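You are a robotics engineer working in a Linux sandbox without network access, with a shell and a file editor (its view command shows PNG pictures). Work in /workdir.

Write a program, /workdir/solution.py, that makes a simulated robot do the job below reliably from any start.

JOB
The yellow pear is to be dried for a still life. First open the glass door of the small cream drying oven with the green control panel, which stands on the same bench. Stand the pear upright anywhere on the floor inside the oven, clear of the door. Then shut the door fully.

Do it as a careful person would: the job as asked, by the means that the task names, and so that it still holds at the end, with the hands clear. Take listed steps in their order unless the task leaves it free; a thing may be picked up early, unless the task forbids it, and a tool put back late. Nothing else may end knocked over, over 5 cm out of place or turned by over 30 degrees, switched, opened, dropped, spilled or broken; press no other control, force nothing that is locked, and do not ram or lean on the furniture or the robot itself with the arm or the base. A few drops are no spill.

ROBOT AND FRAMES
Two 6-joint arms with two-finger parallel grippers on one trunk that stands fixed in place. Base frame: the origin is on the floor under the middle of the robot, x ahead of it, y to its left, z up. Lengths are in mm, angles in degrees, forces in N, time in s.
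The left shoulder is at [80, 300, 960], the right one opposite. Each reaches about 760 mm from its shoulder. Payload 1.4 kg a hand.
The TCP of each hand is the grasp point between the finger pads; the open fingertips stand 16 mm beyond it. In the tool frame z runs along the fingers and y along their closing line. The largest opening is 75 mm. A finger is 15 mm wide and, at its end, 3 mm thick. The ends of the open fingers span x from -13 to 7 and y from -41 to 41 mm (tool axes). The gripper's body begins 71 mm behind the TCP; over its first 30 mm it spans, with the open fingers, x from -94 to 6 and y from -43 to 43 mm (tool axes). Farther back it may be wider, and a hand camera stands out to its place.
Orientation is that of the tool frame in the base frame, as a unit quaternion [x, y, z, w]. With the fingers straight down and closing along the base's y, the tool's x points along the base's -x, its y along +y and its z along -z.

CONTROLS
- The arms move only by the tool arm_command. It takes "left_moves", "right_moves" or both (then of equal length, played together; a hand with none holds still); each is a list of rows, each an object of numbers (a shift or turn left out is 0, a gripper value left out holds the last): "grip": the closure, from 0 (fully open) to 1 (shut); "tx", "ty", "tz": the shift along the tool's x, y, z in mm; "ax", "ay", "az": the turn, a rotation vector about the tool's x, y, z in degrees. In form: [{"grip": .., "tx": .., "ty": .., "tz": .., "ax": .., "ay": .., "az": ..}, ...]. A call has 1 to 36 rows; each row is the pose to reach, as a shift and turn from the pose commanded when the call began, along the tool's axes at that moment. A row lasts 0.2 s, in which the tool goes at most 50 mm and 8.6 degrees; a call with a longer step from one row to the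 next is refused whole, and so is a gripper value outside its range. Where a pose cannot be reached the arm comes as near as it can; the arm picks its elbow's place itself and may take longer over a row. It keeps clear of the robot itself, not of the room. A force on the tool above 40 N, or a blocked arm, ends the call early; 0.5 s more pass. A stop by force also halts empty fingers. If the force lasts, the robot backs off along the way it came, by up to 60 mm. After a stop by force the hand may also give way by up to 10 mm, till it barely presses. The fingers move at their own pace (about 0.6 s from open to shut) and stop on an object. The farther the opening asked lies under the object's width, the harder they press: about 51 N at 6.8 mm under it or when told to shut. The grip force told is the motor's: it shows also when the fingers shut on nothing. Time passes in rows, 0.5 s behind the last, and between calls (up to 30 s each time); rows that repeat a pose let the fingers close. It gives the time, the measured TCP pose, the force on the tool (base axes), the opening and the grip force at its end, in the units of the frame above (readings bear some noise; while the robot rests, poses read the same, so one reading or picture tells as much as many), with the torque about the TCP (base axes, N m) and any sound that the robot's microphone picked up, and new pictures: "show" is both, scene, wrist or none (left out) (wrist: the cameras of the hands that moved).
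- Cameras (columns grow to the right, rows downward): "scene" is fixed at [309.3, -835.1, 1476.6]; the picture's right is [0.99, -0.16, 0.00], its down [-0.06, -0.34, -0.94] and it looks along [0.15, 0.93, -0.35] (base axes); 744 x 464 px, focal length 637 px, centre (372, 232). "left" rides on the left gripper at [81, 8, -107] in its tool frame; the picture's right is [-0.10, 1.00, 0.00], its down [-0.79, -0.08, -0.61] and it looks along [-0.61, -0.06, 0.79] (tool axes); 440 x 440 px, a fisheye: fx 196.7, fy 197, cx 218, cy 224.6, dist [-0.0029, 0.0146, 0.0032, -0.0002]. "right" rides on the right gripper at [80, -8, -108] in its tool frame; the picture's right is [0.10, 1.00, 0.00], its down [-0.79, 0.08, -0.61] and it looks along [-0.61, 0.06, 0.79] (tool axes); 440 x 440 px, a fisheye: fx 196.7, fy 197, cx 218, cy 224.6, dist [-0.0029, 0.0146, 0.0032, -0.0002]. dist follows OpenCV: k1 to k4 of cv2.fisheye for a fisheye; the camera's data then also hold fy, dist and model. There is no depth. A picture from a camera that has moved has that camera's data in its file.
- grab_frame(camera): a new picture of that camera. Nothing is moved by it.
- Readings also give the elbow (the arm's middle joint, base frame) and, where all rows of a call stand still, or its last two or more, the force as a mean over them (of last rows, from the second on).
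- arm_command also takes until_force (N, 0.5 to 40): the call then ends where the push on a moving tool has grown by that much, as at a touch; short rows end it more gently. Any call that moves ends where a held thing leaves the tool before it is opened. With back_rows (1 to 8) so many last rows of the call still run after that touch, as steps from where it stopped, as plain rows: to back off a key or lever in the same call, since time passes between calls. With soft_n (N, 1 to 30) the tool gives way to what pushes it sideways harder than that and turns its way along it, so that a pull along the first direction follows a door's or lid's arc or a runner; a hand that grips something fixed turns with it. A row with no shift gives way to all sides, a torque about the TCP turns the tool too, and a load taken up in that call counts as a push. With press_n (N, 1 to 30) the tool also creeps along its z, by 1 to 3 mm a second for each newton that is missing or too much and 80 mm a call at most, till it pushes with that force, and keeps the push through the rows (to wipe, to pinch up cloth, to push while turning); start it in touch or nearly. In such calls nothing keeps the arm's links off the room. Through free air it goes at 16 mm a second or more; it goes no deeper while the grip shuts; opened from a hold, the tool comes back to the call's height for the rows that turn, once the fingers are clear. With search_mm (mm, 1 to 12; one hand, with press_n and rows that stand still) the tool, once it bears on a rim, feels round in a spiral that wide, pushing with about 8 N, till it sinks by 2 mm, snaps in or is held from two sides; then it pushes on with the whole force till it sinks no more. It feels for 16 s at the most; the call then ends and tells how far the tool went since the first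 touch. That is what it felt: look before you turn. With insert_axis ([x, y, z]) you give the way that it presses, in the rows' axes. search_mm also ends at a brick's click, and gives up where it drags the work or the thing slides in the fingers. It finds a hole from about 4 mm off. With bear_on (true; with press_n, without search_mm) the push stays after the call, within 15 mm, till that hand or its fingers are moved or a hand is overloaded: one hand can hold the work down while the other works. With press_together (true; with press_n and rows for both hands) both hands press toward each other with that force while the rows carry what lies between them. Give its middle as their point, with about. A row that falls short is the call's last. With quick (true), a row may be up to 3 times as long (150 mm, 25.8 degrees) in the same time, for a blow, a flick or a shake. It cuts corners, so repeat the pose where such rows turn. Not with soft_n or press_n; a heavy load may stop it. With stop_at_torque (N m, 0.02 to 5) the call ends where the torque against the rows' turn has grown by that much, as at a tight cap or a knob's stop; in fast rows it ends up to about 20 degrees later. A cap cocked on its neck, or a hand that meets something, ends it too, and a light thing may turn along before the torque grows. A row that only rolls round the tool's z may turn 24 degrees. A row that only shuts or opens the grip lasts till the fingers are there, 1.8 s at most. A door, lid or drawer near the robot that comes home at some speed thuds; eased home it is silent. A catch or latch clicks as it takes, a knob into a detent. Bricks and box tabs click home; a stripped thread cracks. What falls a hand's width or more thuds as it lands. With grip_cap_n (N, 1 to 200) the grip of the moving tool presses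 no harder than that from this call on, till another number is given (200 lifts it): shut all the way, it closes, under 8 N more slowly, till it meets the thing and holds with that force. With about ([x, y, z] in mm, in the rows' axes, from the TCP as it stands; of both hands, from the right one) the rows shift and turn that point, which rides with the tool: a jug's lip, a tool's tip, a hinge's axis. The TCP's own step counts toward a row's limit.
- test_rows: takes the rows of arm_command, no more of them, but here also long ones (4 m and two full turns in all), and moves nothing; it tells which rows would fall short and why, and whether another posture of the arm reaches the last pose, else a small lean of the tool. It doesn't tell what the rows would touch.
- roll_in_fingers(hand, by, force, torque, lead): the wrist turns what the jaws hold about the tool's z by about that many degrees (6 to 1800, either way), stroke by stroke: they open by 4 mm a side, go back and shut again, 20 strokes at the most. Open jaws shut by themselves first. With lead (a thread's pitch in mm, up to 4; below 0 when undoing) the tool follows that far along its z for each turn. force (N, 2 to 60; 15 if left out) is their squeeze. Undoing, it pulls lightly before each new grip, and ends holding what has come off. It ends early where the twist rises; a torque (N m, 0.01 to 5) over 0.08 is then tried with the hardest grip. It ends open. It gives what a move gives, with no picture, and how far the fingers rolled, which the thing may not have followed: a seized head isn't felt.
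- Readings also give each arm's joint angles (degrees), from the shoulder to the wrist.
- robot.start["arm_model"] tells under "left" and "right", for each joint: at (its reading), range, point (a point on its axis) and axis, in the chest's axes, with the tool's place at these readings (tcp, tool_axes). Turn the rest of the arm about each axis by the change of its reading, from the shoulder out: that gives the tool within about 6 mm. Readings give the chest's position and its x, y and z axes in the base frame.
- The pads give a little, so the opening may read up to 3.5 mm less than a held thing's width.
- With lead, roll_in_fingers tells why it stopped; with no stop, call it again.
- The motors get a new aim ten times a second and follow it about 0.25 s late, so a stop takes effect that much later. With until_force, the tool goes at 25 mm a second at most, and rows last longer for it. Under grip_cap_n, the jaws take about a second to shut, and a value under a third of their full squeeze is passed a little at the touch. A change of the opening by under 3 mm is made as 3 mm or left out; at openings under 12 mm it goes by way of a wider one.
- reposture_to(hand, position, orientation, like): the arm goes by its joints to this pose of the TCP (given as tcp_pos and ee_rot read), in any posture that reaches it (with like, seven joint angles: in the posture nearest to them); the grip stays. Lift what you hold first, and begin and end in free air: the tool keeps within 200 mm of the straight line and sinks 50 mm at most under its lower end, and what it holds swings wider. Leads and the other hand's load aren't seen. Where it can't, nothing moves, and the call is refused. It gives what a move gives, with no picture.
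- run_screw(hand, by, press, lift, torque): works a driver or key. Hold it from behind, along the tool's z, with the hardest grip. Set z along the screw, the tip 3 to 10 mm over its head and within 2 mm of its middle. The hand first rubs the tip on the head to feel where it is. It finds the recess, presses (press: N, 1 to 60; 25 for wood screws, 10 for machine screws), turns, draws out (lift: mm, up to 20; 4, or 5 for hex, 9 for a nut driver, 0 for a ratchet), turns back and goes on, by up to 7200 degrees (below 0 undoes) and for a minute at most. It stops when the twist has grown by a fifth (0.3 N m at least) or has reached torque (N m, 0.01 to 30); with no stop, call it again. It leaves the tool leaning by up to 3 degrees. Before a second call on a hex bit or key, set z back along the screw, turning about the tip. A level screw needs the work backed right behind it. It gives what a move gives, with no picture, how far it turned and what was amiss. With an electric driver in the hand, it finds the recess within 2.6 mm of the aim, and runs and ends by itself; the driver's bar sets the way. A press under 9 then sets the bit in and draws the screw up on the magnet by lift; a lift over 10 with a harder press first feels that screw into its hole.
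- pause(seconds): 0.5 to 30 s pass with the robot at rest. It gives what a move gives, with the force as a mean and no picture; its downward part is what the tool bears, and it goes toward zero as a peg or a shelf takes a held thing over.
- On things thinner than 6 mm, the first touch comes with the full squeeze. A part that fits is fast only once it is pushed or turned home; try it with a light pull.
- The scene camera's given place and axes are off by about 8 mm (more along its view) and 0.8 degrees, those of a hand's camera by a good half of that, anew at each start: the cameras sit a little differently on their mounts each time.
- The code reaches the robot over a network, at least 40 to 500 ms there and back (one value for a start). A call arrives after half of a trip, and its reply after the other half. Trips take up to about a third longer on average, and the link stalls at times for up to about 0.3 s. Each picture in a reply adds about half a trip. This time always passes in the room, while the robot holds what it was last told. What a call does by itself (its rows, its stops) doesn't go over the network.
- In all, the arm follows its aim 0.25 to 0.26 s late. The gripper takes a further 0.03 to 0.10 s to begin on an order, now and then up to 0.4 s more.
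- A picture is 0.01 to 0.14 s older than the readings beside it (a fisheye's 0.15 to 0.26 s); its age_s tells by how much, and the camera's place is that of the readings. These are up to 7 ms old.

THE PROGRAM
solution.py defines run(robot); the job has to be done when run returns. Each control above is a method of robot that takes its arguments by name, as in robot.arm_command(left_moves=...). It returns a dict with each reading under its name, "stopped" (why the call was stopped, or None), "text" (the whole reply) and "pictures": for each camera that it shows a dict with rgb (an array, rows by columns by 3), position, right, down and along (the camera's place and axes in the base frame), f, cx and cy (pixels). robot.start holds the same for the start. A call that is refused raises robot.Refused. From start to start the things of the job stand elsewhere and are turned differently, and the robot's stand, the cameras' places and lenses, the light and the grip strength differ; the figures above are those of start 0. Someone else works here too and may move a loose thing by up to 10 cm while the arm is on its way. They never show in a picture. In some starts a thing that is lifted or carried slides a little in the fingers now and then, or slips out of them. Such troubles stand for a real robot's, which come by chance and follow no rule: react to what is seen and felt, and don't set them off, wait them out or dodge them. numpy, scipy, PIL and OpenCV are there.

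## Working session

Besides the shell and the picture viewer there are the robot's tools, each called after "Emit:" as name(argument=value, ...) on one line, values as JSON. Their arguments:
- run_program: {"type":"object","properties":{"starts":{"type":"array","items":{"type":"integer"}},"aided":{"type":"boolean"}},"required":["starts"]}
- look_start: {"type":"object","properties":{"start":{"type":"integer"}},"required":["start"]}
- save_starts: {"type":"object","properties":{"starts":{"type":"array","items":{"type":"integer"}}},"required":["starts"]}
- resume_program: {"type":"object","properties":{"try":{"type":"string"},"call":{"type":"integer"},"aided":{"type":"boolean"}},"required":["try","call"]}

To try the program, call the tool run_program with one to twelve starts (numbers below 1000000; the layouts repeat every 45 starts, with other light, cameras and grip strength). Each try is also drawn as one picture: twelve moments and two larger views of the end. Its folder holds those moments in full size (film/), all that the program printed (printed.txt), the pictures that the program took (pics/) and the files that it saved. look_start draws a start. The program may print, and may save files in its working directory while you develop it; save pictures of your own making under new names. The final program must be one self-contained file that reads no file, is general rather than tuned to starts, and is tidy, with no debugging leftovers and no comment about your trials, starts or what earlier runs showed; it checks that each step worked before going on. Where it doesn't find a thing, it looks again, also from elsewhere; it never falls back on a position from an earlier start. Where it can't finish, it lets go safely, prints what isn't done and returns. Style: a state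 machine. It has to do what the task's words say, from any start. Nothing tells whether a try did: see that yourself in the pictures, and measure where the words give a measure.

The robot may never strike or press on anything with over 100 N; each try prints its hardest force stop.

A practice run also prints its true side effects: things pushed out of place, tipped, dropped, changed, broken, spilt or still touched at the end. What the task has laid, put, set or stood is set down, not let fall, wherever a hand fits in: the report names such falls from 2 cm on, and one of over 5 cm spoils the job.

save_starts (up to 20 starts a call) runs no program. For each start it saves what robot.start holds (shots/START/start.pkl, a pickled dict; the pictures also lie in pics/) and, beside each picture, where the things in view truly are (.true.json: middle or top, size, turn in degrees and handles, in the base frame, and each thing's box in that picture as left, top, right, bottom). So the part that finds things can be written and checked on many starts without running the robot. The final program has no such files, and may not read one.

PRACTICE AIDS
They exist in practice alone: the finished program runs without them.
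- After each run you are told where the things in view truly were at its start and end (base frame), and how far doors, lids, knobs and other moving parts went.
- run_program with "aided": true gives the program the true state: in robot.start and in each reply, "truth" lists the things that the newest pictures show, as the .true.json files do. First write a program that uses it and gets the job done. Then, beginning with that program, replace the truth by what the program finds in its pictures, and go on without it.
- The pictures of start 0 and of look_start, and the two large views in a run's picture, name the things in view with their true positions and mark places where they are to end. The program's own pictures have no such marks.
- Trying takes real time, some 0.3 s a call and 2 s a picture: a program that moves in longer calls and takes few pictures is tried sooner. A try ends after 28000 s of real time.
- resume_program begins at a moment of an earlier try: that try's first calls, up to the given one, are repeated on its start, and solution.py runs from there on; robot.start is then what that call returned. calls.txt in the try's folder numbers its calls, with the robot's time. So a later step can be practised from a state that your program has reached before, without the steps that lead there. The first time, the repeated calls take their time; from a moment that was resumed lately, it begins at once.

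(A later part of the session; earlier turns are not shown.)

Emit:
run_program(starts=[13,15,0,5,16,18,20,21], aided=true)

```text
start 13: the program ran to its end; ended at 283 s after 97 calls; force stops 0; side effects: none; picture: runs/025_start13/film.png
truly, at the start (base frame, mm): drying cabinet door middle [690.0, 114.0, 1050.0], turned to 0.0 degrees (shut 0.0, open 115.0); pear middle [537.0, 60.0, 928.0], turned -154.0 degrees; hare transfer film middle [451.0, -325.0, 880.0], turned -90.0 degrees; bird film negative middle [456.0, 285.0, 880.0], turned -91.0 degrees; cream coaster blank middle [456.0, -210.0, 882.0], turned -90.0 degrees; boat transfer film middle [451.0, -435.0, 880.0], turned -90.0 degrees; cyanotype sheet middle [461.0, 460.0, 880.0], turned -90.0 degrees; white coaster blank middle [478.0, -548.0, 882.0], turned 0.0 degrees; plate bench left drawer middle [609.0, -158.0, 760.0], slid to 0.0 (shut 0.0, open 360.0); orange polymer plate middle [461.0, 640.0, 881.0], turned -88.0 degrees; heat press die middle [656.0, -450.0, 964.0], slid to 0.0 (shut 0.0, open 24.0); heat press power switch middle [576.0, -588.0, 920.0], turned to 0.0 degrees (shut 0.0, open 90.0); screen squeegee middle [458.0, -670.0, 891.0], turned -90.0 degrees; plate bench far left drawer middle [609.0, 527.0, 760.0], slid to 0.0 (shut 0.0, open 360.0); exposure unit start button middle [626.0, 550.0, 975.0], slid to -0.0 (shut 0.0, open 4.0); heat press middle [689.0, -492.0, 990.0], turned -90.0 degrees
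truly, at the end (base frame, mm): drying cabinet door middle [690.0, 114.0, 1050.0], turned to 0.0 degrees (shut 0.0, open 115.0); pear middle [767.0, 133.0, 979.0], turned -154.0 degrees; drying cabinet floor top [830.0, 120.0, 930.0], turned -90.0 degrees; cream coaster blank middle [456.0, -210.0, 882.0], turned -90.0 degrees; bird film negative middle [456.0, 285.0, 880.0], turned -91.0 degrees; hare transfer film middle [451.0, -325.0, 880.0], turned -90.0 degrees; boat transfer film middle [451.0, -435.0, 880.0], turned -90.0 degrees; cyanotype sheet middle [461.0, 460.0, 880.0], turned -90.0 degrees; heat press lever middle [593.0, -450.0, 1194.0], turned to -0.0 degrees (shut 0.0, open 42.0)
truly, parts that move: drying cabinet door turns from 0 (shut) to 115 (open) degrees: 0 at the start, 0 to 102.7 on the way, 0 at the end; plate bench left drawer slides from 0 (shut) to 360 (open) mm: 0 at the start, 0 to 0 on the way, 0 at the end; heat press die slides from 0 (shut) to 24 (open) mm: 0 at the start, 0 to 0 on the way, 0 at the end; heat press power switch turns from 0 (shut) to 90 (open) degrees: 0 at the start, 0 to 0 on the way, 0 at the end; plate bench far left drawer slides from 0 (shut) to 360 (open) mm: 0 at the start, 0 to 0 on the way, 0 at the end; exposure unit start button slides from 0 (shut) to 4 (open) mm: -0 at the start, -0 to -0 on the way, -0 at the end; heat press lever turns from 0 (shut) to 42 (open) degrees: -0 at the start, -0 to -0 on the way, -0 at the end; drying cabinet power switch turns from 0 (shut) to 90 (open) degrees: 0 at the start, 0 to 0 on the way, 0 at the end
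Done: the pear stands in the oven and the door is shut.

start 15: the program ran to its end; ended at 224 s after 72 calls; force stops 0; side effects: none; picture: runs/025_start15/film.png
truly, at the start (base frame, mm): drying cabinet door middle [690.0, 114.0, 1050.0], turned to 0.0 degrees (shut 0.0, open 115.0); pear middle [487.0, -52.0, 928.0], turned -125.0 degrees; hare transfer film middle [451.0, -325.0, 880.0], turned -90.0 degrees; bird film negative middle [456.0, 285.0, 880.0], turned -91.0 degrees; cream coaster blank middle [456.0, -210.0, 882.0], turned -90.0 degrees; boat transfer film middle [451.0, -435.0, 880.0], turned -90.0 degrees; cyanotype sheet middle [461.0, 460.0, 880.0], turned -90.0 degrees; white coaster blank middle [478.0, -548.0, 882.0], turned 0.0 degrees; plate bench left drawer middle [609.0, -158.0, 760.0], slid to 0.0 (shut 0.0, open 360.0); orange polymer plate middle [461.0, 640.0, 881.0], turned -88.0 degrees; heat press die middle [656.0, -450.0, 964.0], slid to 0.0 (shut 0.0, open 24.0); heat press power switch middle [576.0, -588.0, 920.0], turned to 0.0 degrees (shut 0.0, open 90.0); screen squeegee middle [458.0, -670.0, 891.0], turned -90.0 degrees; plate bench far left drawer middle [609.0, 527.0, 760.0], slid to 0.0 (shut 0.0, open 360.0); exposure unit start button middle [626.0, 550.0, 975.0], slid to -0.0 (shut 0.0, open 4.0); heat press middle [689.0, -492.0, 990.0], turned -90.0 degrees
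truly, at the end (base frame, mm): drying cabinet door middle [690.0, 114.0, 1050.0], turned to 0.0 degrees (shut 0.0, open 115.0); pear middle [755.0, 154.0, 979.0], turned -133.0 degrees; drying cabinet floor top [830.0, 120.0, 930.0], turned -90.0 degrees; cream coaster blank middle [456.0, -210.0, 882.0], turned -90.0 degrees; bird film negative middle [456.0, 285.0, 880.0], turned -91.0 degrees; hare transfer film middle [451.0, -325.0, 880.0], turned -90.0 degrees; boat transfer film middle [451.0, -435.0, 880.0], turned -90.0 degrees; cyanotype sheet middle [461.0, 460.0, 880.0], turned -90.0 degrees; heat press lever middle [593.0, -450.0, 1194.0], turned to -0.0 degrees (shut 0.0, open 42.0)
truly, parts that move: drying cabinet door turns from 0 (shut) to 115 (open) degrees: 0 at the start, 0 to 103.4 on the way, 0 at the end; plate bench left drawer slides from 0 (shut) to 360 (open) mm: 0 at the start, 0 to 0 on the way, 0 at the end; heat press die slides from 0 (shut) to 24 (open) mm: 0 at the start, 0 to 0 on the way, 0 at the end; heat press power switch turns from 0 (shut) to 90 (open) degrees: 0 at the start, 0 to 0 on the way, 0 at the end; plate bench far left drawer slides from 0 (shut) to 360 (open) mm: 0 at the start, 0 to 0 on the way, 0 at the end; exposure unit start button slides from 0 (shut) to 4 (open) mm: -0 at the start, -0 to -0 on the way, -0 at the end; drying cabinet power switch turns from 0 (shut) to 90 (open) degrees: 0 at the start, 0 to 0 on the way, 0 at the end; heat press lever turns from 0 (shut) to 42 (open) degrees: -0 at the start, -0 to -0 on the way, -0 at the end
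Done: the pear stands in the oven and the door is shut.

start 0: the program ran to its end; ended at 290 s after 101 calls; force stops 0; side effects: none; picture: runs/025_start0/film.png
truly, at the start (base frame, mm): drying cabinet door middle [690.0, 114.0, 1050.0], turned to 0.0 degrees (shut 0.0, open 115.0); pear middle [546.0, 50.0, 928.0], turned 142.0 degrees; hare transfer film middle [451.0, -325.0, 880.0], turned -90.0 degrees; bird film negative middle [456.0, 285.0, 880.0], turned -91.0 degrees; cream coaster blank middle [456.0, -210.0, 882.0], turned -90.0 degrees; boat transfer film middle [451.0, -435.0, 880.0], turned -90.0 degrees; cyanotype sheet middle [461.0, 460.0, 880.0], turned -90.0 degrees; white coaster blank middle [478.0, -548.0, 882.0], turned 0.0 degrees; plate bench left drawer middle [609.0, -158.0, 760.0], slid to 0.0 (shut 0.0, open 360.0); orange polymer plate middle [461.0, 640.0, 881.0], turned -88.0 degrees; heat press die middle [656.0, -450.0, 964.0], slid to 0.0 (shut 0.0, open 24.0); heat press power switch middle [576.0, -588.0, 920.0], turned to 0.0 degrees (shut 0.0, open 90.0); screen squeegee middle [458.0, -670.0, 891.0], turned -90.0 degrees; plate bench far left drawer middle [609.0, 527.0, 760.0], slid to 0.0 (shut 0.0, open 360.0); exposure unit start button middle [626.0, 550.0, 975.0], slid to -0.0 (shut 0.0, open 4.0); heat press middle [689.0, -492.0, 990.0], turned -90.0 degrees
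truly, at the end (base frame, mm): drying cabinet door middle [690.0, 114.0, 1050.0], turned to 0.0 degrees (shut 0.0, open 115.0); pear middle [759.0, 173.0, 979.0], turned 142.0 degrees; drying cabinet floor top [830.0, 120.0, 930.0], turned -90.0 degrees; bird film negative middle [456.0, 285.0, 880.0], turned -91.0 degrees; cream coaster blank middle [456.0, -210.0, 882.0], turned -90.0 degrees; hare transfer film middle [451.0, -325.0, 880.0], turned -90.0 degrees; cyanotype sheet middle [461.0, 460.0, 880.0], turned -90.0 degrees; boat transfer film middle [451.0, -435.0, 880.0], turned -90.0 degrees; heat press lever middle [593.0, -450.0, 1194.0], turned to -0.0 degrees (shut 0.0, open 42.0)
truly, parts that move: drying cabinet door turns from 0 (shut) to 115 (open) degrees: 0 at the start, 0 to 107.6 on the way, 0 at the end; plate bench left drawer slides from 0 (shut) to 360 (open) mm: 0 at the start, 0 to 0 on the way, 0 at the end; heat press die slides from 0 (shut) to 24 (open) mm: 0 at the start, 0 to 0 on the way, 0 at the end; heat press power switch turns from 0 (shut) to 90 (open) degrees: 0 at the start, 0 to 0 on the way, 0 at the end; plate bench far left drawer slides from 0 (shut) to 360 (open) mm: 0 at the start, 0 to 0 on the way, 0 at the end; exposure unit start button slides from 0 (shut) to 4 (open) mm: -0 at the start, -0 to -0 on the way, -0 at the end; drying cabinet power switch turns from 0 (shut) to 90 (open) degrees: 0 at the start, 0 to 0 on the way, 0 at the end; heat press lever turns from 0 (shut) to 42 (open) degrees: -0 at the start, -0 to -0 on the way, -0 at the end
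Done: the pear stands in the oven and the door is shut.

start 5: the program ran to its end; ended at 295 s after 104 calls; force stops 0; side effects: none; picture: runs/025_start5/film.png
truly, at the start (base frame, mm): drying cabinet door middle [690.0, 114.0, 1050.0], turned to 0.0 degrees (shut 0.0, open 115.0); pear middle [440.0, 27.0, 928.0], turned -121.0 degrees; hare transfer film middle [451.0, -325.0, 880.0], turned -90.0 degrees; bird film negative middle [456.0, 285.0, 880.0], turned -91.0 degrees; cream coaster blank middle [456.0, -210.0, 882.0], turned -90.0 degrees; boat transfer film middle [451.0, -435.0, 880.0], turned -90.0 degrees; cyanotype sheet middle [461.0, 460.0, 880.0], turned -90.0 degrees; white coaster blank middle [478.0, -548.0, 882.0], turned 0.0 degrees; plate bench left drawer middle [609.0, -158.0, 760.0], slid to 0.0 (shut 0.0, open 360.0); orange polymer plate middle [461.0, 640.0, 881.0], turned -88.0 degrees; heat press die middle [656.0, -450.0, 964.0], slid to 0.0 (shut 0.0, open 24.0); heat press power switch middle [576.0, -588.0, 920.0], turned to 0.0 degrees (shut 0.0, open 90.0); screen squeegee middle [458.0, -670.0, 891.0], turned -90.0 degrees; plate bench far left drawer middle [609.0, 527.0, 760.0], slid to 0.0 (shut 0.0, open 360.0); exposure unit start button middle [626.0, 550.0, 975.0], slid to -0.0 (shut 0.0, open 4.0); heat press middle [689.0, -492.0, 990.0], turned -90.0 degrees
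truly, at the end (base frame, mm): drying cabinet door middle [690.0, 114.0, 1050.0], turned to 0.0 degrees (shut 0.0, open 115.0); pear middle [767.0, 133.0, 979.0], turned -124.0 degrees; drying cabinet floor top [830.0, 120.0, 930.0], turned -90.0 degrees; cream coaster blank middle [456.0, -210.0, 882.0], turned -90.0 degrees; bird film negative middle [456.0, 285.0, 880.0], turned -91.0 degrees; hare transfer film middle [451.0, -325.0, 880.0], turned -90.0 degrees; boat transfer film middle [451.0, -435.0, 880.0], turned -90.0 degrees; cyanotype sheet middle [461.0, 460.0, 880.0], turned -90.0 degrees; heat press lever middle [593.0, -450.0, 1194.0], turned to -0.0 degrees (shut 0.0, open 42.0)
truly, parts that move: drying cabinet door turns from 0 (shut) to 115 (open) degrees: 0 at the start, 0 to 103.3 on the way, 0 at the end; plate bench left drawer slides from 0 (shut) to 360 (open) mm: 0 at the start, 0 to 0 on the way, 0 at the end; heat press die slides from 0 (shut) to 24 (open) mm: 0 at the start, 0 to 0 on the way, 0 at the end; heat press power switch turns from 0 (shut) to 90 (open) degrees: 0 at the start, 0 to 0 on the way, 0 at the end; plate bench far left drawer slides from 0 (shut) to 360 (open) mm: 0 at the start, 0 to 0 on the way, 0 at the end; exposure unit start button slides from 0 (shut) to 4 (open) mm: -0 at the start, -0 to -0 on the way, -0 at the end; drying cabinet power switch turns from 0 (shut) to 90 (open) degrees: 0 at the start, 0 to 0 on the way, 0 at the end; heat press lever turns from 0 (shut) to 42 (open) degrees: -0 at the start, -0 to -0 on the way, -0 at the end
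Setback in take_pear: the pear is elsewhere than it was seen before
Done: the pear stands in the oven and the door is shut.

start 16: the program ran to its end; ended at 251 s after 80 calls; force stops 0; side effects: none; picture: runs/025_start16/film.png
truly, at the start (base frame, mm): drying cabinet door middle [690.0, 64.0, 1050.0], turned to 0.0 degrees (shut 0.0, open 115.0); pear middle [481.0, -23.0, 928.0], turned 4.0 degrees; cream coaster blank middle [456.0, -260.0, 882.0], turned -90.0 degrees; hare transfer film middle [451.0, -375.0, 880.0], turned -90.0 degrees; bird film negative middle [456.0, 235.0, 880.0], turned -91.0 degrees; cyanotype sheet middle [461.0, 410.0, 880.0], turned -90.0 degrees; boat transfer film middle [451.0, -485.0, 880.0], turned -90.0 degrees; orange polymer plate middle [461.0, 590.0, 881.0], turned -88.0 degrees; plate bench left drawer middle [609.0, -208.0, 760.0], slid to 0.0 (shut 0.0, open 360.0); white coaster blank middle [478.0, -598.0, 882.0], turned 0.0 degrees; plate bench far left drawer middle [609.0, 477.0, 760.0], slid to 0.0 (shut 0.0, open 360.0); exposure unit start button middle [626.0, 500.0, 975.0], slid to -0.0 (shut 0.0, open 4.0); heat press die middle [656.0, -500.0, 964.0], slid to 0.0 (shut 0.0, open 24.0); drying cabinet power switch middle [685.0, -135.0, 980.0], turned to 0.0 degrees (shut 0.0, open 90.0); heat press power switch middle [576.0, -638.0, 920.0], turned to 0.0 degrees (shut 0.0, open 90.0); screen squeegee middle [458.0, -720.0, 891.0], turned -90.0 degrees
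truly, at the end (base frame, mm): drying cabinet door middle [690.0, 64.0, 1050.0], turned to 0.0 degrees (shut 0.0, open 115.0); pear middle [753.0, 101.0, 979.0], turned -2.0 degrees; drying cabinet floor top [830.0, 70.0, 930.0], turned -90.0 degrees; cream coaster blank middle [456.0, -260.0, 882.0], turned -90.0 degrees; bird film negative middle [456.0, 235.0, 880.0], turned -91.0 degrees; hare transfer film middle [451.0, -375.0, 880.0], turned -90.0 degrees; cyanotype sheet middle [461.0, 410.0, 880.0], turned -90.0 degrees; boat transfer film middle [451.0, -485.0, 880.0], turned -90.0 degrees
truly, parts that move: drying cabinet door turns from 0 (shut) to 115 (open) degrees: 0 at the start, 0 to 107.4 on the way, 0 at the end; plate bench left drawer slides from 0 (shut) to 360 (open) mm: 0 at the start, 0 to 0 on the way, 0 at the end; plate bench far left drawer slides from 0 (shut) to 360 (open) mm: 0 at the start, 0 to 0 on the way, 0 at the end; exposure unit start button slides from 0 (shut) to 4 (open) mm: -0 at the start, -0 to -0 on the way, -0 at the end; heat press die slides from 0 (shut) to 24 (open) mm: 0 at the start, 0 to 0 on the way, 0 at the end; drying cabinet power switch turns from 0 (shut) to 90 (open) degrees: 0 at the start, 0 to 0 on the way, 0 at the end; heat press power switch turns from 0 (shut) to 90 (open) degrees: 0 at the start, 0 to 0 on the way, 0 at the end; heat press lever turns from 0 (shut) to 42 (open) degrees: -0 at the start, -0 to -0 on the way, -0 at the end
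Setback in take_pear: the pear is elsewhere than it was seen before
Done: the pear stands in the oven and the door is shut.

start 18: the program ran to its end; ended at 328 s after 122 calls; force stops 0; side effects: none; picture: runs/025_start18/film.png
truly, at the start (base frame, mm): drying cabinet door middle [640.0, 464.0, 1050.0], turned to 0.0 degrees (shut 0.0, open 115.0); pear middle [553.0, 302.0, 928.0], turned -55.0 degrees; screen squeegee middle [408.0, -320.0, 891.0], turned -90.0 degrees; white coaster blank middle [428.0, -198.0, 882.0], turned 0.0 degrees; cream coaster blank middle [406.0, 140.0, 882.0], turned -90.0 degrees; heat press power switch middle [526.0, -238.0, 920.0], turned to 0.0 degrees (shut 0.0, open 90.0); boat transfer film middle [401.0, -85.0, 880.0], turned -90.0 degrees; hare transfer film middle [401.0, 25.0, 880.0], turned -90.0 degrees; plate bench left drawer middle [559.0, 192.0, 760.0], slid to 0.0 (shut 0.0, open 360.0); plate bench right drawer middle [559.0, -493.0, 760.0], slid to 0.0 (shut 0.0, open 360.0); drying cabinet power switch middle [635.0, 265.0, 980.0], turned to 0.0 degrees (shut 0.0, open 90.0); bird film negative middle [406.0, 635.0, 880.0], turned -91.0 degrees; heat press die middle [606.0, -100.0, 964.0], slid to 0.0 (shut 0.0, open 24.0); heat press middle [639.0, -142.0, 990.0], turned -90.0 degrees; heat press lever middle [543.0, -100.0, 1194.0], turned to -0.0 degrees (shut 0.0, open 42.0)
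truly, at the end (base frame, mm): drying cabinet door middle [640.0, 464.0, 1050.0], turned to 0.0 degrees (shut 0.0, open 115.0); pear middle [719.0, 465.0, 979.0], turned -36.0 degrees; boat transfer film middle [401.0, -85.0, 880.0], turned -90.0 degrees; white coaster blank middle [428.0, -198.0, 882.0], turned 0.0 degrees; cream coaster blank middle [406.0, 140.0, 882.0], turned -90.0 degrees; heat press lever middle [543.0, -100.0, 1194.0], turned to -0.0 degrees (shut 0.0, open 42.0); hare transfer film middle [401.0, 25.0, 880.0], turned -90.0 degrees; screen squeegee middle [408.0, -320.0, 891.0], turned -90.0 degrees; heat press power switch middle [526.0, -238.0, 920.0], turned to 0.0 degrees (shut 0.0, open 90.0); drying cabinet power switch middle [635.0, 265.0, 980.0], turned to 0.0 degrees (shut 0.0, open 90.0); bird film negative middle [406.0, 635.0, 880.0], turned -91.0 degrees; heat press die middle [606.0, -100.0, 964.0], slid to 0.0 (shut 0.0, open 24.0)
truly, parts that move: drying cabinet door turns from 0 (shut) to 115 (open) degrees: 0 at the start, 0 to 69 on the way, 0 at the end; heat press power switch turns from 0 (shut) to 90 (open) degrees: 0 at the start, 0 to 0 on the way, 0 at the end; plate bench left drawer slides from 0 (shut) to 360 (open) mm: 0 at the start, 0 to 0 on the way, 0 at the end; plate bench right drawer slides from 0 (shut) to 360 (open) mm: 0 at the start, 0 to 0 on the way, 0 at the end; drying cabinet power switch turns from 0 (shut) to 90 (open) degrees: 0 at the start, 0 to 0 on the way, 0 at the end; heat press die slides from 0 (shut) to 24 (open) mm: 0 at the start, 0 to 0 on the way, 0 at the end; heat press lever turns from 0 (shut) to 42 (open) degrees: -0 at the start, -0 to -0 on the way, -0 at the end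; drying cabinet fan turns from 0 (shut) to 360 (open) degrees: -0 at the start, -0 to -0 on the way, -0 at the end
Setback in take_pear: the pear is elsewhere than it was seen before
Done: the pear stands in the oven and the door is shut.

start 20: the program ran to its end; ended at 285 s after 103 calls; force stops 0; side effects: none; picture: runs/025_start20/film.png
truly, at the start (base frame, mm): drying cabinet door middle [690.0, 314.0, 1050.0], turned to 0.0 degrees (shut 0.0, open 115.0); pear middle [530.0, 143.0, 928.0], turned 45.0 degrees; boat transfer film middle [451.0, -235.0, 880.0], turned -90.0 degrees; white coaster blank middle [478.0, -348.0, 882.0], turned 0.0 degrees; screen squeegee middle [458.0, -470.0, 891.0], turned -90.0 degrees; hare transfer film middle [451.0, -125.0, 880.0], turned -90.0 degrees; bird film negative middle [456.0, 485.0, 880.0], turned -91.0 degrees; heat press power switch middle [576.0, -388.0, 920.0], turned to 0.0 degrees (shut 0.0, open 90.0); cream coaster blank middle [456.0, -10.0, 882.0], turned -90.0 degrees; heat press die middle [656.0, -250.0, 964.0], slid to 0.0 (shut 0.0, open 24.0); cyanotype sheet middle [461.0, 660.0, 880.0], turned -90.0 degrees; heat press middle [689.0, -292.0, 990.0], turned -90.0 degrees; plate bench left drawer middle [609.0, 42.0, 760.0], slid to 0.0 (shut 0.0, open 360.0); heat press lever middle [593.0, -250.0, 1194.0], turned to -0.0 degrees (shut 0.0, open 42.0); drying cabinet power switch middle [685.0, 115.0, 980.0], turned to 0.0 degrees (shut 0.0, open 90.0)
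truly, at the end (base frame, mm): drying cabinet door middle [690.0, 314.0, 1050.0], turned to 0.0 degrees (shut 0.0, open 115.0); pear middle [764.0, 313.0, 979.0], turned 60.0 degrees; drying cabinet floor top [830.0, 320.0, 930.0], turned -90.0 degrees; hare transfer film middle [451.0, -125.0, 880.0], turned -90.0 degrees; boat transfer film middle [451.0, -235.0, 880.0], turned -90.0 degrees; cream coaster blank middle [456.0, -10.0, 882.0], turned -90.0 degrees; bird film negative middle [456.0, 485.0, 880.0], turned -91.0 degrees; heat press lever middle [593.0, -250.0, 1194.0], turned to -0.0 degrees (shut 0.0, open 42.0); white coaster blank middle [478.0, -348.0, 882.0], turned 0.0 degrees
truly, parts that move: drying cabinet door turns from 0 (shut) to 115 (open) degrees: 0 at the start, 0 to 83.2 on the way, 0 at the end; heat press power switch turns from 0 (shut) to 90 (open) degrees: 0 at the start, 0 to 0 on the way, 0 at the end; heat press die slides from 0 (shut) to 24 (open) mm: 0 at the start, 0 to 0 on the way, 0 at the end; plate bench left drawer slides from 0 (shut) to 360 (open) mm: 0 at the start, 0 to 0 on the way, 0 at the end; heat press lever turns from 0 (shut) to 42 (open) degrees: -0 at the start, -0 to -0 on the way, -0 at the end; drying cabinet power switch turns from 0 (shut) to 90 (open) degrees: 0 at the start, 0 to 0 on the way, 0 at the end; drying cabinet fan turns from 0 (shut) to 360 (open) degrees: -0 at the start, -0 to -0 on the way, -0 at the end; plate bench far left drawer slides from 0 (shut) to 360 (open) mm: 0 at the start, 0 to 0 on the way, 0 at the end
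Setback in take_pear: the pear is elsewhere than it was seen before
Done: the pear stands in the oven and the door is shut.

start 21: the program ran to its end; ended at 194 s after 69 calls; force stops 0; side effects: none; picture: runs/025_start21/film.png
truly, at the start (base frame, mm): drying cabinet door middle [639.0, -478.0, 1050.0], turned to 0.0 degrees (shut 0.0, open 115.0); pear middle [351.0, -505.0, 928.0], turned 49.0 degrees; cream coaster blank middle [245.0, -542.0, 882.0], turned -135.0 degrees; bird film negative middle [595.0, -192.0, 880.0], turned -136.0 degrees; plate bench left drawer middle [390.0, -613.0, 760.0], slid to 0.0 (shut 0.0, open 360.0); hare transfer film middle [160.0, -619.0, 880.0], turned -135.0 degrees; drying cabinet power switch middle [495.0, -615.0, 980.0], turned to 0.0 degrees (shut 0.0, open 90.0)
truly, at the end (base frame, mm): drying cabinet door middle [639.0, -478.0, 1050.0], turned to 0.0 degrees (shut 0.0, open 115.0); pear middle [690.0, -525.0, 979.0], turned 58.0 degrees; cream coaster blank middle [245.0, -542.0, 882.0], turned -135.0 degrees; hare transfer film middle [160.0, -619.0, 880.0], turned -135.0 degrees; drying cabinet power switch middle [495.0, -615.0, 980.0], turned to 0.0 degrees (shut 0.0, open 90.0); boat transfer film middle [82.0, -697.0, 880.0], turned -135.0 degrees; heat press lever middle [172.0, -808.0, 1194.0], turned to -0.0 degrees (shut 0.0, open 42.0)
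truly, parts that move: drying cabinet door turns from 0 (shut) to 115 (open) degrees: 0 at the start, 0 to 73.6 on the way, 0 at the end; plate bench left drawer slides from 0 (shut) to 360 (open) mm: 0 at the start, 0 to 0 on the way, 0 at the end; drying cabinet power switch turns from 0 (shut) to 90 (open) degrees: 0 at the start, 0 to 0 on the way, 0 at the end; heat press lever turns from 0 (shut) to 42 (open) degrees: -0 at the start, -0 to -0 on the way, -0 at the end; drying cabinet fan turns from 0 (shut) to 360 (open) degrees: -0 at the start, -0 to -0 on the way, -0 at the end; heat press die slides from 0 (shut) to 24 (open) mm: 0 at the start, 0 to 0 on the way, 0 at the end; exposure unit timer dial turns from 0 (shut) to 270 (open) degrees: 0 at the start, 0 to 0 on the way, 0 at the end; exposure unit start button slides from 0 (shut) to 4 (open) mm: -0 at the start, -0 to -0 on the way, -0 at the end
Done: the pear stands in the oven and the door is shut.
```

Emit:
run_program(starts=[68,70,71,72,73,74,75], aided=true)

```text
start 68: the program ran to its end; ended at 223 s after 74 calls; force stops 0; side effects: none; picture: runs/026_start68/film.png
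truly, at the start (base frame, mm): drying cabinet door middle [690.0, 114.0, 1050.0], turned to 0.0 degrees (shut 0.0, open 115.0); pear middle [429.0, -93.0, 928.0], turned -61.0 degrees; hare transfer film middle [451.0, -325.0, 880.0], turned -90.0 degrees; bird film negative middle [456.0, 285.0, 880.0], turned -91.0 degrees; cream coaster blank middle [456.0, -210.0, 882.0], turned -90.0 degrees; boat transfer film middle [451.0, -435.0, 880.0], turned -90.0 degrees; cyanotype sheet middle [461.0, 460.0, 880.0], turned -90.0 degrees; white coaster blank middle [478.0, -548.0, 882.0], turned 0.0 degrees; plate bench left drawer middle [609.0, -158.0, 760.0], slid to 0.0 (shut 0.0, open 360.0); orange polymer plate middle [461.0, 640.0, 881.0], turned -88.0 degrees; heat press die middle [656.0, -450.0, 964.0], slid to 0.0 (shut 0.0, open 24.0); heat press power switch middle [576.0, -588.0, 920.0], turned to 0.0 degrees (shut 0.0, open 90.0); screen squeegee middle [458.0, -670.0, 891.0], turned -90.0 degrees; plate bench far left drawer middle [609.0, 527.0, 760.0], slid to 0.0 (shut 0.0, open 360.0); exposure unit start button middle [626.0, 550.0, 975.0], slid to -0.0 (shut 0.0, open 4.0); heat press middle [689.0, -492.0, 990.0], turned -90.0 degrees
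truly, at the end (base frame, mm): drying cabinet door middle [690.0, 114.0, 1050.0], turned to 0.0 degrees (shut 0.0, open 115.0); pear middle [756.0, 151.0, 979.0], turned -31.0 degrees; drying cabinet floor top [830.0, 120.0, 930.0], turned -90.0 degrees; cream coaster blank middle [456.0, -210.0, 882.0], turned -90.0 degrees; bird film negative middle [456.0, 285.0, 880.0], turned -91.0 degrees; hare transfer film middle [451.0, -325.0, 880.0], turned -90.0 degrees; boat transfer film middle [451.0, -435.0, 880.0], turned -90.0 degrees; cyanotype sheet middle [461.0, 460.0, 880.0], turned -90.0 degrees; heat press lever middle [593.0, -450.0, 1194.0], turned to -0.0 degrees (shut 0.0, open 42.0)
truly, parts that move: drying cabinet door turns from 0 (shut) to 115 (open) degrees: 0 at the start, 0 to 103.1 on the way, 0 at the end; plate bench left drawer slides from 0 (shut) to 360 (open) mm: 0 at the start, 0 to 0 on the way, 0 at the end; heat press die slides from 0 (shut) to 24 (open) mm: 0 at the start, 0 to 0 on the way, 0 at the end; heat press power switch turns from 0 (shut) to 90 (open) degrees: 0 at the start, 0 to 0 on the way, 0 at the end; plate bench far left drawer slides from 0 (shut) to 360 (open) mm: 0 at the start, 0 to 0 on the way, 0 at the end; exposure unit start button slides from 0 (shut) to 4 (open) mm: -0 at the start, -0 to -0 on the way, -0 at the end; drying cabinet power switch turns from 0 (shut) to 90 (open) degrees: 0 at the start, 0 to 0 on the way, 0 at the end; heat press lever turns from 0 (shut) to 42 (open) degrees: -0 at the start, -0 to -0 on the way, -0 at the end
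Done: the pear stands in the oven and the door is shut.

start 70: the program ran to its end; ended at 314 s after 97 calls; force stops 0; side effects: none; picture: runs/026_start70/film.png
truly, at the start (base frame, mm): drying cabinet door middle [690.0, 114.0, 1050.0], turned to 0.0 degrees (shut 0.0, open 115.0); pear middle [594.0, -44.0, 928.0], turned -120.0 degrees; hare transfer film middle [451.0, -325.0, 880.0], turned -90.0 degrees; bird film negative middle [456.0, 285.0, 880.0], turned -91.0 degrees; cream coaster blank middle [456.0, -210.0, 882.0], turned -90.0 degrees; boat transfer film middle [451.0, -435.0, 880.0], turned -90.0 degrees; cyanotype sheet middle [461.0, 460.0, 880.0], turned -90.0 degrees; white coaster blank middle [478.0, -548.0, 882.0], turned 0.0 degrees; plate bench left drawer middle [609.0, -158.0, 760.0], slid to 0.0 (shut 0.0, open 360.0); orange polymer plate middle [461.0, 640.0, 881.0], turned -88.0 degrees; heat press die middle [656.0, -450.0, 964.0], slid to 0.0 (shut 0.0, open 24.0); heat press power switch middle [576.0, -588.0, 920.0], turned to 0.0 degrees (shut 0.0, open 90.0); screen squeegee middle [458.0, -670.0, 891.0], turned -90.0 degrees; plate bench far left drawer middle [609.0, 527.0, 760.0], slid to 0.0 (shut 0.0, open 360.0); exposure unit start button middle [626.0, 550.0, 975.0], slid to -0.0 (shut 0.0, open 4.0); heat press middle [689.0, -492.0, 990.0], turned -90.0 degrees
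truly, at the end (base frame, mm): drying cabinet door middle [690.0, 114.0, 1050.0], turned to 0.0 degrees (shut 0.0, open 115.0); pear middle [766.0, 132.0, 979.0], turned -100.0 degrees; drying cabinet floor top [830.0, 120.0, 930.0], turned -90.0 degrees; cream coaster blank middle [456.0, -210.0, 882.0], turned -90.0 degrees; bird film negative middle [456.0, 285.0, 880.0], turned -91.0 degrees; hare transfer film middle [451.0, -325.0, 880.0], turned -90.0 degrees; boat transfer film middle [451.0, -435.0, 880.0], turned -90.0 degrees; cyanotype sheet middle [461.0, 460.0, 880.0], turned -90.0 degrees; heat press lever middle [593.0, -450.0, 1194.0], turned to -0.0 degrees (shut 0.0, open 42.0)
truly, parts that move: drying cabinet door turns from 0 (shut) to 115 (open) degrees: 0 at the start, 0 to 103.6 on the way, 0 at the end; plate bench left drawer slides from 0 (shut) to 360 (open) mm: 0 at the start, 0 to 0 on the way, 0 at the end; heat press die slides from 0 (shut) to 24 (open) mm: 0 at the start, 0 to 0 on the way, 0 at the end; heat press power switch turns from 0 (shut) to 90 (open) degrees: 0 at the start, 0 to 0 on the way, 0 at the end; plate bench far left drawer slides from 0 (shut) to 360 (open) mm: 0 at the start, 0 to 0 on the way, 0 at the end; exposure unit start button slides from 0 (shut) to 4 (open) mm: -0 at the start, -0 to -0 on the way, -0 at the end; drying cabinet power switch turns from 0 (shut) to 90 (open) degrees: 0 at the start, 0 to 0 on the way, 0 at the end; heat press lever turns from 0 (shut) to 42 (open) degrees: -0 at the start, -0 to -0 on the way, -0 at the end
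Done: the pear stands in the oven and the door is shut.

start 71: the program ran to its end; ended at 275 s after 97 calls; force stops 0; side effects: none; picture: runs/026_start71/film.png
truly, at the start (base frame, mm): drying cabinet door middle [690.0, 114.0, 1050.0], turned to 0.0 degrees (shut 0.0, open 115.0); pear middle [511.0, -109.0, 928.0], turned 78.0 degrees; hare transfer film middle [451.0, -325.0, 880.0], turned -90.0 degrees; bird film negative middle [456.0, 285.0, 880.0], turned -91.0 degrees; cream coaster blank middle [456.0, -210.0, 882.0], turned -90.0 degrees; boat transfer film middle [451.0, -435.0, 880.0], turned -90.0 degrees; cyanotype sheet middle [461.0, 460.0, 880.0], turned -90.0 degrees; white coaster blank middle [478.0, -548.0, 882.0], turned 0.0 degrees; plate bench left drawer middle [609.0, -158.0, 760.0], slid to 0.0 (shut 0.0, open 360.0); orange polymer plate middle [461.0, 640.0, 881.0], turned -88.0 degrees; heat press die middle [656.0, -450.0, 964.0], slid to 0.0 (shut 0.0, open 24.0); plate bench far left drawer middle [609.0, 527.0, 760.0], slid to 0.0 (shut 0.0, open 360.0); heat press power switch middle [576.0, -588.0, 920.0], turned to 0.0 degrees (shut 0.0, open 90.0); screen squeegee middle [458.0, -670.0, 891.0], turned -90.0 degrees; exposure unit start button middle [626.0, 550.0, 975.0], slid to -0.0 (shut 0.0, open 4.0); heat press middle [689.0, -492.0, 990.0], turned -90.0 degrees
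truly, at the end (base frame, mm): drying cabinet door middle [690.0, 114.0, 1050.0], turned to 0.0 degrees (shut 0.0, open 115.0); pear middle [777.0, 131.0, 979.0], turned 99.0 degrees; drying cabinet floor top [830.0, 120.0, 930.0], turned -90.0 degrees; bird film negative middle [456.0, 285.0, 880.0], turned -91.0 degrees; cream coaster blank middle [456.0, -210.0, 882.0], turned -90.0 degrees; hare transfer film middle [451.0, -325.0, 880.0], turned -90.0 degrees; cyanotype sheet middle [461.0, 460.0, 880.0], turned -90.0 degrees; boat transfer film middle [451.0, -435.0, 880.0], turned -90.0 degrees; heat press lever middle [593.0, -450.0, 1194.0], turned to -0.0 degrees (shut 0.0, open 42.0)
truly, parts that move: drying cabinet door turns from 0 (shut) to 115 (open) degrees: 0 at the start, 0 to 102.7 on the way, 0 at the end; plate bench left drawer slides from 0 (shut) to 360 (open) mm: 0 at the start, 0 to 0 on the way, 0 at the end; heat press die slides from 0 (shut) to 24 (open) mm: 0 at the start, 0 to 0 on the way, 0 at the end; plate bench far left drawer slides from 0 (shut) to 360 (open) mm: 0 at the start, 0 to 0 on the way, 0 at the end; heat press power switch turns from 0 (shut) to 90 (open) degrees: 0 at the start, 0 to 0 on the way, 0 at the end; exposure unit start button slides from 0 (shut) to 4 (open) mm: -0 at the start, -0 to -0 on the way, -0 at the end; drying cabinet power switch turns from 0 (shut) to 90 (open) degrees: 0 at the start, 0 to 0 on the way, 0 at the end; heat press lever turns from 0 (shut) to 42 (open) degrees: -0 at the start, -0 to -0 on the way, -0 at the end
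Done: the pear stands in the oven and the door is shut.

start 72: the program ran to its end; ended at 427 s after 161 calls; force stops 0; side effects: none; picture: runs/026_start72/film.png
truly, at the start (base frame, mm): drying cabinet door middle [690.0, 114.0, 1050.0], turned to 0.0 degrees (shut 0.0, open 115.0); pear middle [509.0, -56.0, 928.0], turned 51.0 degrees; hare transfer film middle [451.0, -325.0, 880.0], turned -90.0 degrees; bird film negative middle [456.0, 285.0, 880.0], turned -91.0 degrees; cream coaster blank middle [456.0, -210.0, 882.0], turned -90.0 degrees; boat transfer film middle [451.0, -435.0, 880.0], turned -90.0 degrees; cyanotype sheet middle [461.0, 460.0, 880.0], turned -90.0 degrees; white coaster blank middle [478.0, -548.0, 882.0], turned 0.0 degrees; plate bench left drawer middle [609.0, -158.0, 760.0], slid to 0.0 (shut 0.0, open 360.0); orange polymer plate middle [461.0, 640.0, 881.0], turned -88.0 degrees; heat press die middle [656.0, -450.0, 964.0], slid to 0.0 (shut 0.0, open 24.0); heat press power switch middle [576.0, -588.0, 920.0], turned to 0.0 degrees (shut 0.0, open 90.0); screen squeegee middle [458.0, -670.0, 891.0], turned -90.0 degrees; plate bench far left drawer middle [609.0, 527.0, 760.0], slid to 0.0 (shut 0.0, open 360.0); exposure unit start button middle [626.0, 550.0, 975.0], slid to -0.0 (shut 0.0, open 4.0); heat press middle [689.0, -492.0, 990.0], turned -90.0 degrees
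truly, at the end (base frame, mm): drying cabinet door middle [690.0, 114.0, 1050.0], turned to 0.0 degrees (shut 0.0, open 115.0); pear middle [776.0, 114.0, 979.0], turned 132.0 degrees; cream coaster blank middle [456.0, -210.0, 882.0], turned -90.0 degrees; bird film negative middle [456.0, 285.0, 880.0], turned -91.0 degrees; hare transfer film middle [451.0, -325.0, 880.0], turned -90.0 degrees; boat transfer film middle [451.0, -435.0, 880.0], turned -90.0 degrees; cyanotype sheet middle [461.0, 460.0, 880.0], turned -90.0 degrees; heat press lever middle [593.0, -450.0, 1194.0], turned to -0.0 degrees (shut 0.0, open 42.0)
truly, parts that move: drying cabinet door turns from 0 (shut) to 115 (open) degrees: 0 at the start, 0 to 103.2 on the way, 0 at the end; plate bench left drawer slides from 0 (shut) to 360 (open) mm: 0 at the start, 0 to 0 on the way, 0 at the end; heat press die slides from 0 (shut) to 24 (open) mm: 0 at the start, 0 to 0 on the way, 0 at the end; heat press power switch turns from 0 (shut) to 90 (open) degrees: 0 at the start, 0 to 0 on the way, 0 at the end; plate bench far left drawer slides from 0 (shut) to 360 (open) mm: 0 at the start, 0 to 0 on the way, 0 at the end; exposure unit start button slides from 0 (shut) to 4 (open) mm: -0 at the start, -0 to -0 on the way, -0 at the end; drying cabinet power switch turns from 0 (shut) to 90 (open) degrees: 0 at the start, 0 to 0 on the way, 0 at the end; heat press lever turns from 0 (shut) to 42 (open) degrees: -0 at the start, -0 to -0 on the way, -0 at the end
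Setback in carry_pear: the left arm was stopped in row 5 (left hand): the held thing left the tool; the commanded pose is now the measured one
Setback in carry_pear: the left arm was stopped in row 9 (left hand): the held thing left the tool; the commanded pose is now the measured one
Done: the pear stands in the oven and the door is shut.

start 73: the program ran to its end; ended at 215 s after 71 calls; force stops 0; side effects: none; picture: runs/026_start73/film.png
truly, at the start (base frame, mm): drying cabinet door middle [690.0, 114.0, 1050.0], turned to 0.0 degrees (shut 0.0, open 115.0); pear middle [475.0, -67.0, 928.0], turned -48.0 degrees; hare transfer film middle [451.0, -325.0, 880.0], turned -90.0 degrees; bird film negative middle [456.0, 285.0, 880.0], turned -91.0 degrees; cream coaster blank middle [456.0, -210.0, 882.0], turned -90.0 degrees; boat transfer film middle [451.0, -435.0, 880.0], turned -90.0 degrees; cyanotype sheet middle [461.0, 460.0, 880.0], turned -90.0 degrees; white coaster blank middle [478.0, -548.0, 882.0], turned 0.0 degrees; plate bench left drawer middle [609.0, -158.0, 760.0], slid to 0.0 (shut 0.0, open 360.0); orange polymer plate middle [461.0, 640.0, 881.0], turned -88.0 degrees; heat press die middle [656.0, -450.0, 964.0], slid to 0.0 (shut 0.0, open 24.0); heat press power switch middle [576.0, -588.0, 920.0], turned to 0.0 degrees (shut 0.0, open 90.0); plate bench far left drawer middle [609.0, 527.0, 760.0], slid to 0.0 (shut 0.0, open 360.0); screen squeegee middle [458.0, -670.0, 891.0], turned -90.0 degrees; exposure unit start button middle [626.0, 550.0, 975.0], slid to -0.0 (shut 0.0, open 4.0); heat press middle [689.0, -492.0, 990.0], turned -90.0 degrees
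truly, at the end (base frame, mm): drying cabinet door middle [690.0, 114.0, 1050.0], turned to 0.0 degrees (shut 0.0, open 115.0); pear middle [758.0, 133.0, 979.0], turned -47.0 degrees; drying cabinet floor top [830.0, 120.0, 930.0], turned -90.0 degrees; cream coaster blank middle [456.0, -210.0, 882.0], turned -90.0 degrees; bird film negative middle [456.0, 285.0, 880.0], turned -91.0 degrees; hare transfer film middle [451.0, -325.0, 880.0], turned -90.0 degrees; boat transfer film middle [451.0, -435.0, 880.0], turned -90.0 degrees; cyanotype sheet middle [461.0, 460.0, 880.0], turned -90.0 degrees; heat press lever middle [593.0, -450.0, 1194.0], turned to -0.0 degrees (shut 0.0, open 42.0)
truly, parts that move: drying cabinet door turns from 0 (shut) to 115 (open) degrees: 0 at the start, 0 to 103.4 on the way, 0 at the end; plate bench left drawer slides from 0 (shut) to 360 (open) mm: 0 at the start, 0 to 0 on the way, 0 at the end; heat press die slides from 0 (shut) to 24 (open) mm: 0 at the start, 0 to 0 on the way, 0 at the end; heat press power switch turns from 0 (shut) to 90 (open) degrees: 0 at the start, 0 to 0 on the way, 0 at the end; plate bench far left drawer slides from 0 (shut) to 360 (open) mm: 0 at the start, 0 to 0 on the way, 0 at the end; exposure unit start button slides from 0 (shut) to 4 (open) mm: -0 at the start, -0 to -0 on the way, -0 at the end; drying cabinet power switch turns from 0 (shut) to 90 (open) degrees: 0 at the start, 0 to 0 on the way, 0 at the end; heat press lever turns from 0 (shut) to 42 (open) degrees: -0 at the start, -0 to -0 on the way, -0 at the end
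Done: the pear stands in the oven and the door is shut.

start 74: the program ran to its end; ended at 320 s after 97 calls; force stops 0; side effects: none; picture: runs/026_start74/film.png
truly, at the start (base frame, mm): drying cabinet door middle [690.0, 114.0, 1050.0], turned to 0.0 degrees (shut 0.0, open 115.0); pear middle [542.0, -7.0, 928.0], turned 148.0 degrees; hare transfer film middle [451.0, -325.0, 880.0], turned -90.0 degrees; bird film negative middle [456.0, 285.0, 880.0], turned -91.0 degrees; cream coaster blank middle [456.0, -210.0, 882.0], turned -90.0 degrees; boat transfer film middle [451.0, -435.0, 880.0], turned -90.0 degrees; cyanotype sheet middle [461.0, 460.0, 880.0], turned -90.0 degrees; white coaster blank middle [478.0, -548.0, 882.0], turned 0.0 degrees; plate bench left drawer middle [609.0, -158.0, 760.0], slid to 0.0 (shut 0.0, open 360.0); orange polymer plate middle [461.0, 640.0, 881.0], turned -88.0 degrees; heat press die middle [656.0, -450.0, 964.0], slid to 0.0 (shut 0.0, open 24.0); heat press power switch middle [576.0, -588.0, 920.0], turned to 0.0 degrees (shut 0.0, open 90.0); plate bench far left drawer middle [609.0, 527.0, 760.0], slid to 0.0 (shut 0.0, open 360.0); screen squeegee middle [458.0, -670.0, 891.0], turned -90.0 degrees; exposure unit start button middle [626.0, 550.0, 975.0], slid to -0.0 (shut 0.0, open 4.0); heat press middle [689.0, -492.0, 990.0], turned -90.0 degrees
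truly, at the end (base frame, mm): drying cabinet door middle [690.0, 114.0, 1050.0], turned to 0.0 degrees (shut 0.0, open 115.0); pear middle [766.0, 153.0, 979.0], turned 150.0 degrees; drying cabinet floor top [830.0, 120.0, 930.0], turned -90.0 degrees; cream coaster blank middle [456.0, -210.0, 882.0], turned -90.0 degrees; bird film negative middle [456.0, 285.0, 880.0], turned -91.0 degrees; hare transfer film middle [451.0, -325.0, 880.0], turned -90.0 degrees; boat transfer film middle [451.0, -435.0, 880.0], turned -90.0 degrees; cyanotype sheet middle [461.0, 460.0, 880.0], turned -90.0 degrees; heat press lever middle [593.0, -450.0, 1194.0], turned to -0.0 degrees (shut 0.0, open 42.0)
truly, parts that move: drying cabinet door turns from 0 (shut) to 115 (open) degrees: 0 at the start, 0 to 103.3 on the way, 0 at the end; plate bench left drawer slides from 0 (shut) to 360 (open) mm: 0 at the start, 0 to 0 on the way, 0 at the end; heat press die slides from 0 (shut) to 24 (open) mm: 0 at the start, 0 to 0 on the way, 0 at the end; heat press power switch turns from 0 (shut) to 90 (open) degrees: 0 at the start, 0 to 0 on the way, 0 at the end; plate bench far left drawer slides from 0 (shut) to 360 (open) mm: 0 at the start, 0 to 0 on the way, 0 at the end; exposure unit start button slides from 0 (shut) to 4 (open) mm: -0 at the start, -0 to -0 on the way, -0 at the end; drying cabinet power switch turns from 0 (shut) to 90 (open) degrees: 0 at the start, 0 to 0 on the way, 0 at the end; heat press lever turns from 0 (shut) to 42 (open) degrees: -0 at the start, -0 to -0 on the way, -0 at the end
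Done: the pear stands in the oven and the door is shut.

start 75: the program ran to its end; ended at 278 s after 97 calls; force stops 0; side effects: none; picture: runs/026_start75/film.png
truly, at the start (base frame, mm): drying cabinet door middle [690.0, 114.0, 1050.0], turned to 0.0 degrees (shut 0.0, open 115.0); pear middle [574.0, -43.0, 928.0], turned 10.0 degrees; hare transfer film middle [451.0, -325.0, 880.0], turned -90.0 degrees; bird film negative middle [456.0, 285.0, 880.0], turned -91.0 degrees; cream coaster blank middle [456.0, -210.0, 882.0], turned -90.0 degrees; boat transfer film middle [451.0, -435.0, 880.0], turned -90.0 degrees; cyanotype sheet middle [461.0, 460.0, 880.0], turned -90.0 degrees; white coaster blank middle [478.0, -548.0, 882.0], turned 0.0 degrees; plate bench left drawer middle [609.0, -158.0, 760.0], slid to 0.0 (shut 0.0, open 360.0); orange polymer plate middle [461.0, 640.0, 881.0], turned -88.0 degrees; heat press die middle [656.0, -450.0, 964.0], slid to 0.0 (shut 0.0, open 24.0); heat press power switch middle [576.0, -588.0, 920.0], turned to 0.0 degrees (shut 0.0, open 90.0); screen squeegee middle [458.0, -670.0, 891.0], turned -90.0 degrees; plate bench far left drawer middle [609.0, 527.0, 760.0], slid to 0.0 (shut 0.0, open 360.0); exposure unit start button middle [626.0, 550.0, 975.0], slid to -0.0 (shut 0.0, open 4.0); heat press middle [689.0, -492.0, 990.0], turned -90.0 degrees
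truly, at the end (base frame, mm): drying cabinet door middle [690.0, 114.0, 1050.0], turned to 0.0 degrees (shut 0.0, open 115.0); pear middle [767.0, 151.0, 979.0], turned 11.0 degrees; drying cabinet floor top [830.0, 120.0, 930.0], turned -90.0 degrees; cream coaster blank middle [456.0, -210.0, 882.0], turned -90.0 degrees; bird film negative middle [456.0, 285.0, 880.0], turned -91.0 degrees; hare transfer film middle [451.0, -325.0, 880.0], turned -90.0 degrees; boat transfer film middle [451.0, -435.0, 880.0], turned -90.0 degrees; cyanotype sheet middle [461.0, 460.0, 880.0], turned -90.0 degrees; heat press lever middle [593.0, -450.0, 1194.0], turned to -0.0 degrees (shut 0.0, open 42.0)
truly, parts that move: drying cabinet door turns from 0 (shut) to 115 (open) degrees: 0 at the start, 0 to 103.3 on the way, 0 at the end; plate bench left drawer slides from 0 (shut) to 360 (open) mm: 0 at the start, 0 to 0 on the way, 0 at the end; heat press die slides from 0 (shut) to 24 (open) mm: 0 at the start, 0 to 0 on the way, 0 at the end; heat press power switch turns from 0 (shut) to 90 (open) degrees: 0 at the start, 0 to 0 on the way, 0 at the end; plate bench far left drawer slides from 0 (shut) to 360 (open) mm: 0 at the start, 0 to 0 on the way, 0 at the end; exposure unit start button slides from 0 (shut) to 4 (open) mm: -0 at the start, -0 to -0 on the way, -0 at the end; drying cabinet power switch turns from 0 (shut) to 90 (open) degrees: 0 at the start, 0 to 0 on the way, 0 at the end; heat press lever turns from 0 (shut) to 42 (open) degrees: -0 at the start, -0 to -0 on the way, -0 at the end
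Done: the pear stands in the oven and the door is shut.
```

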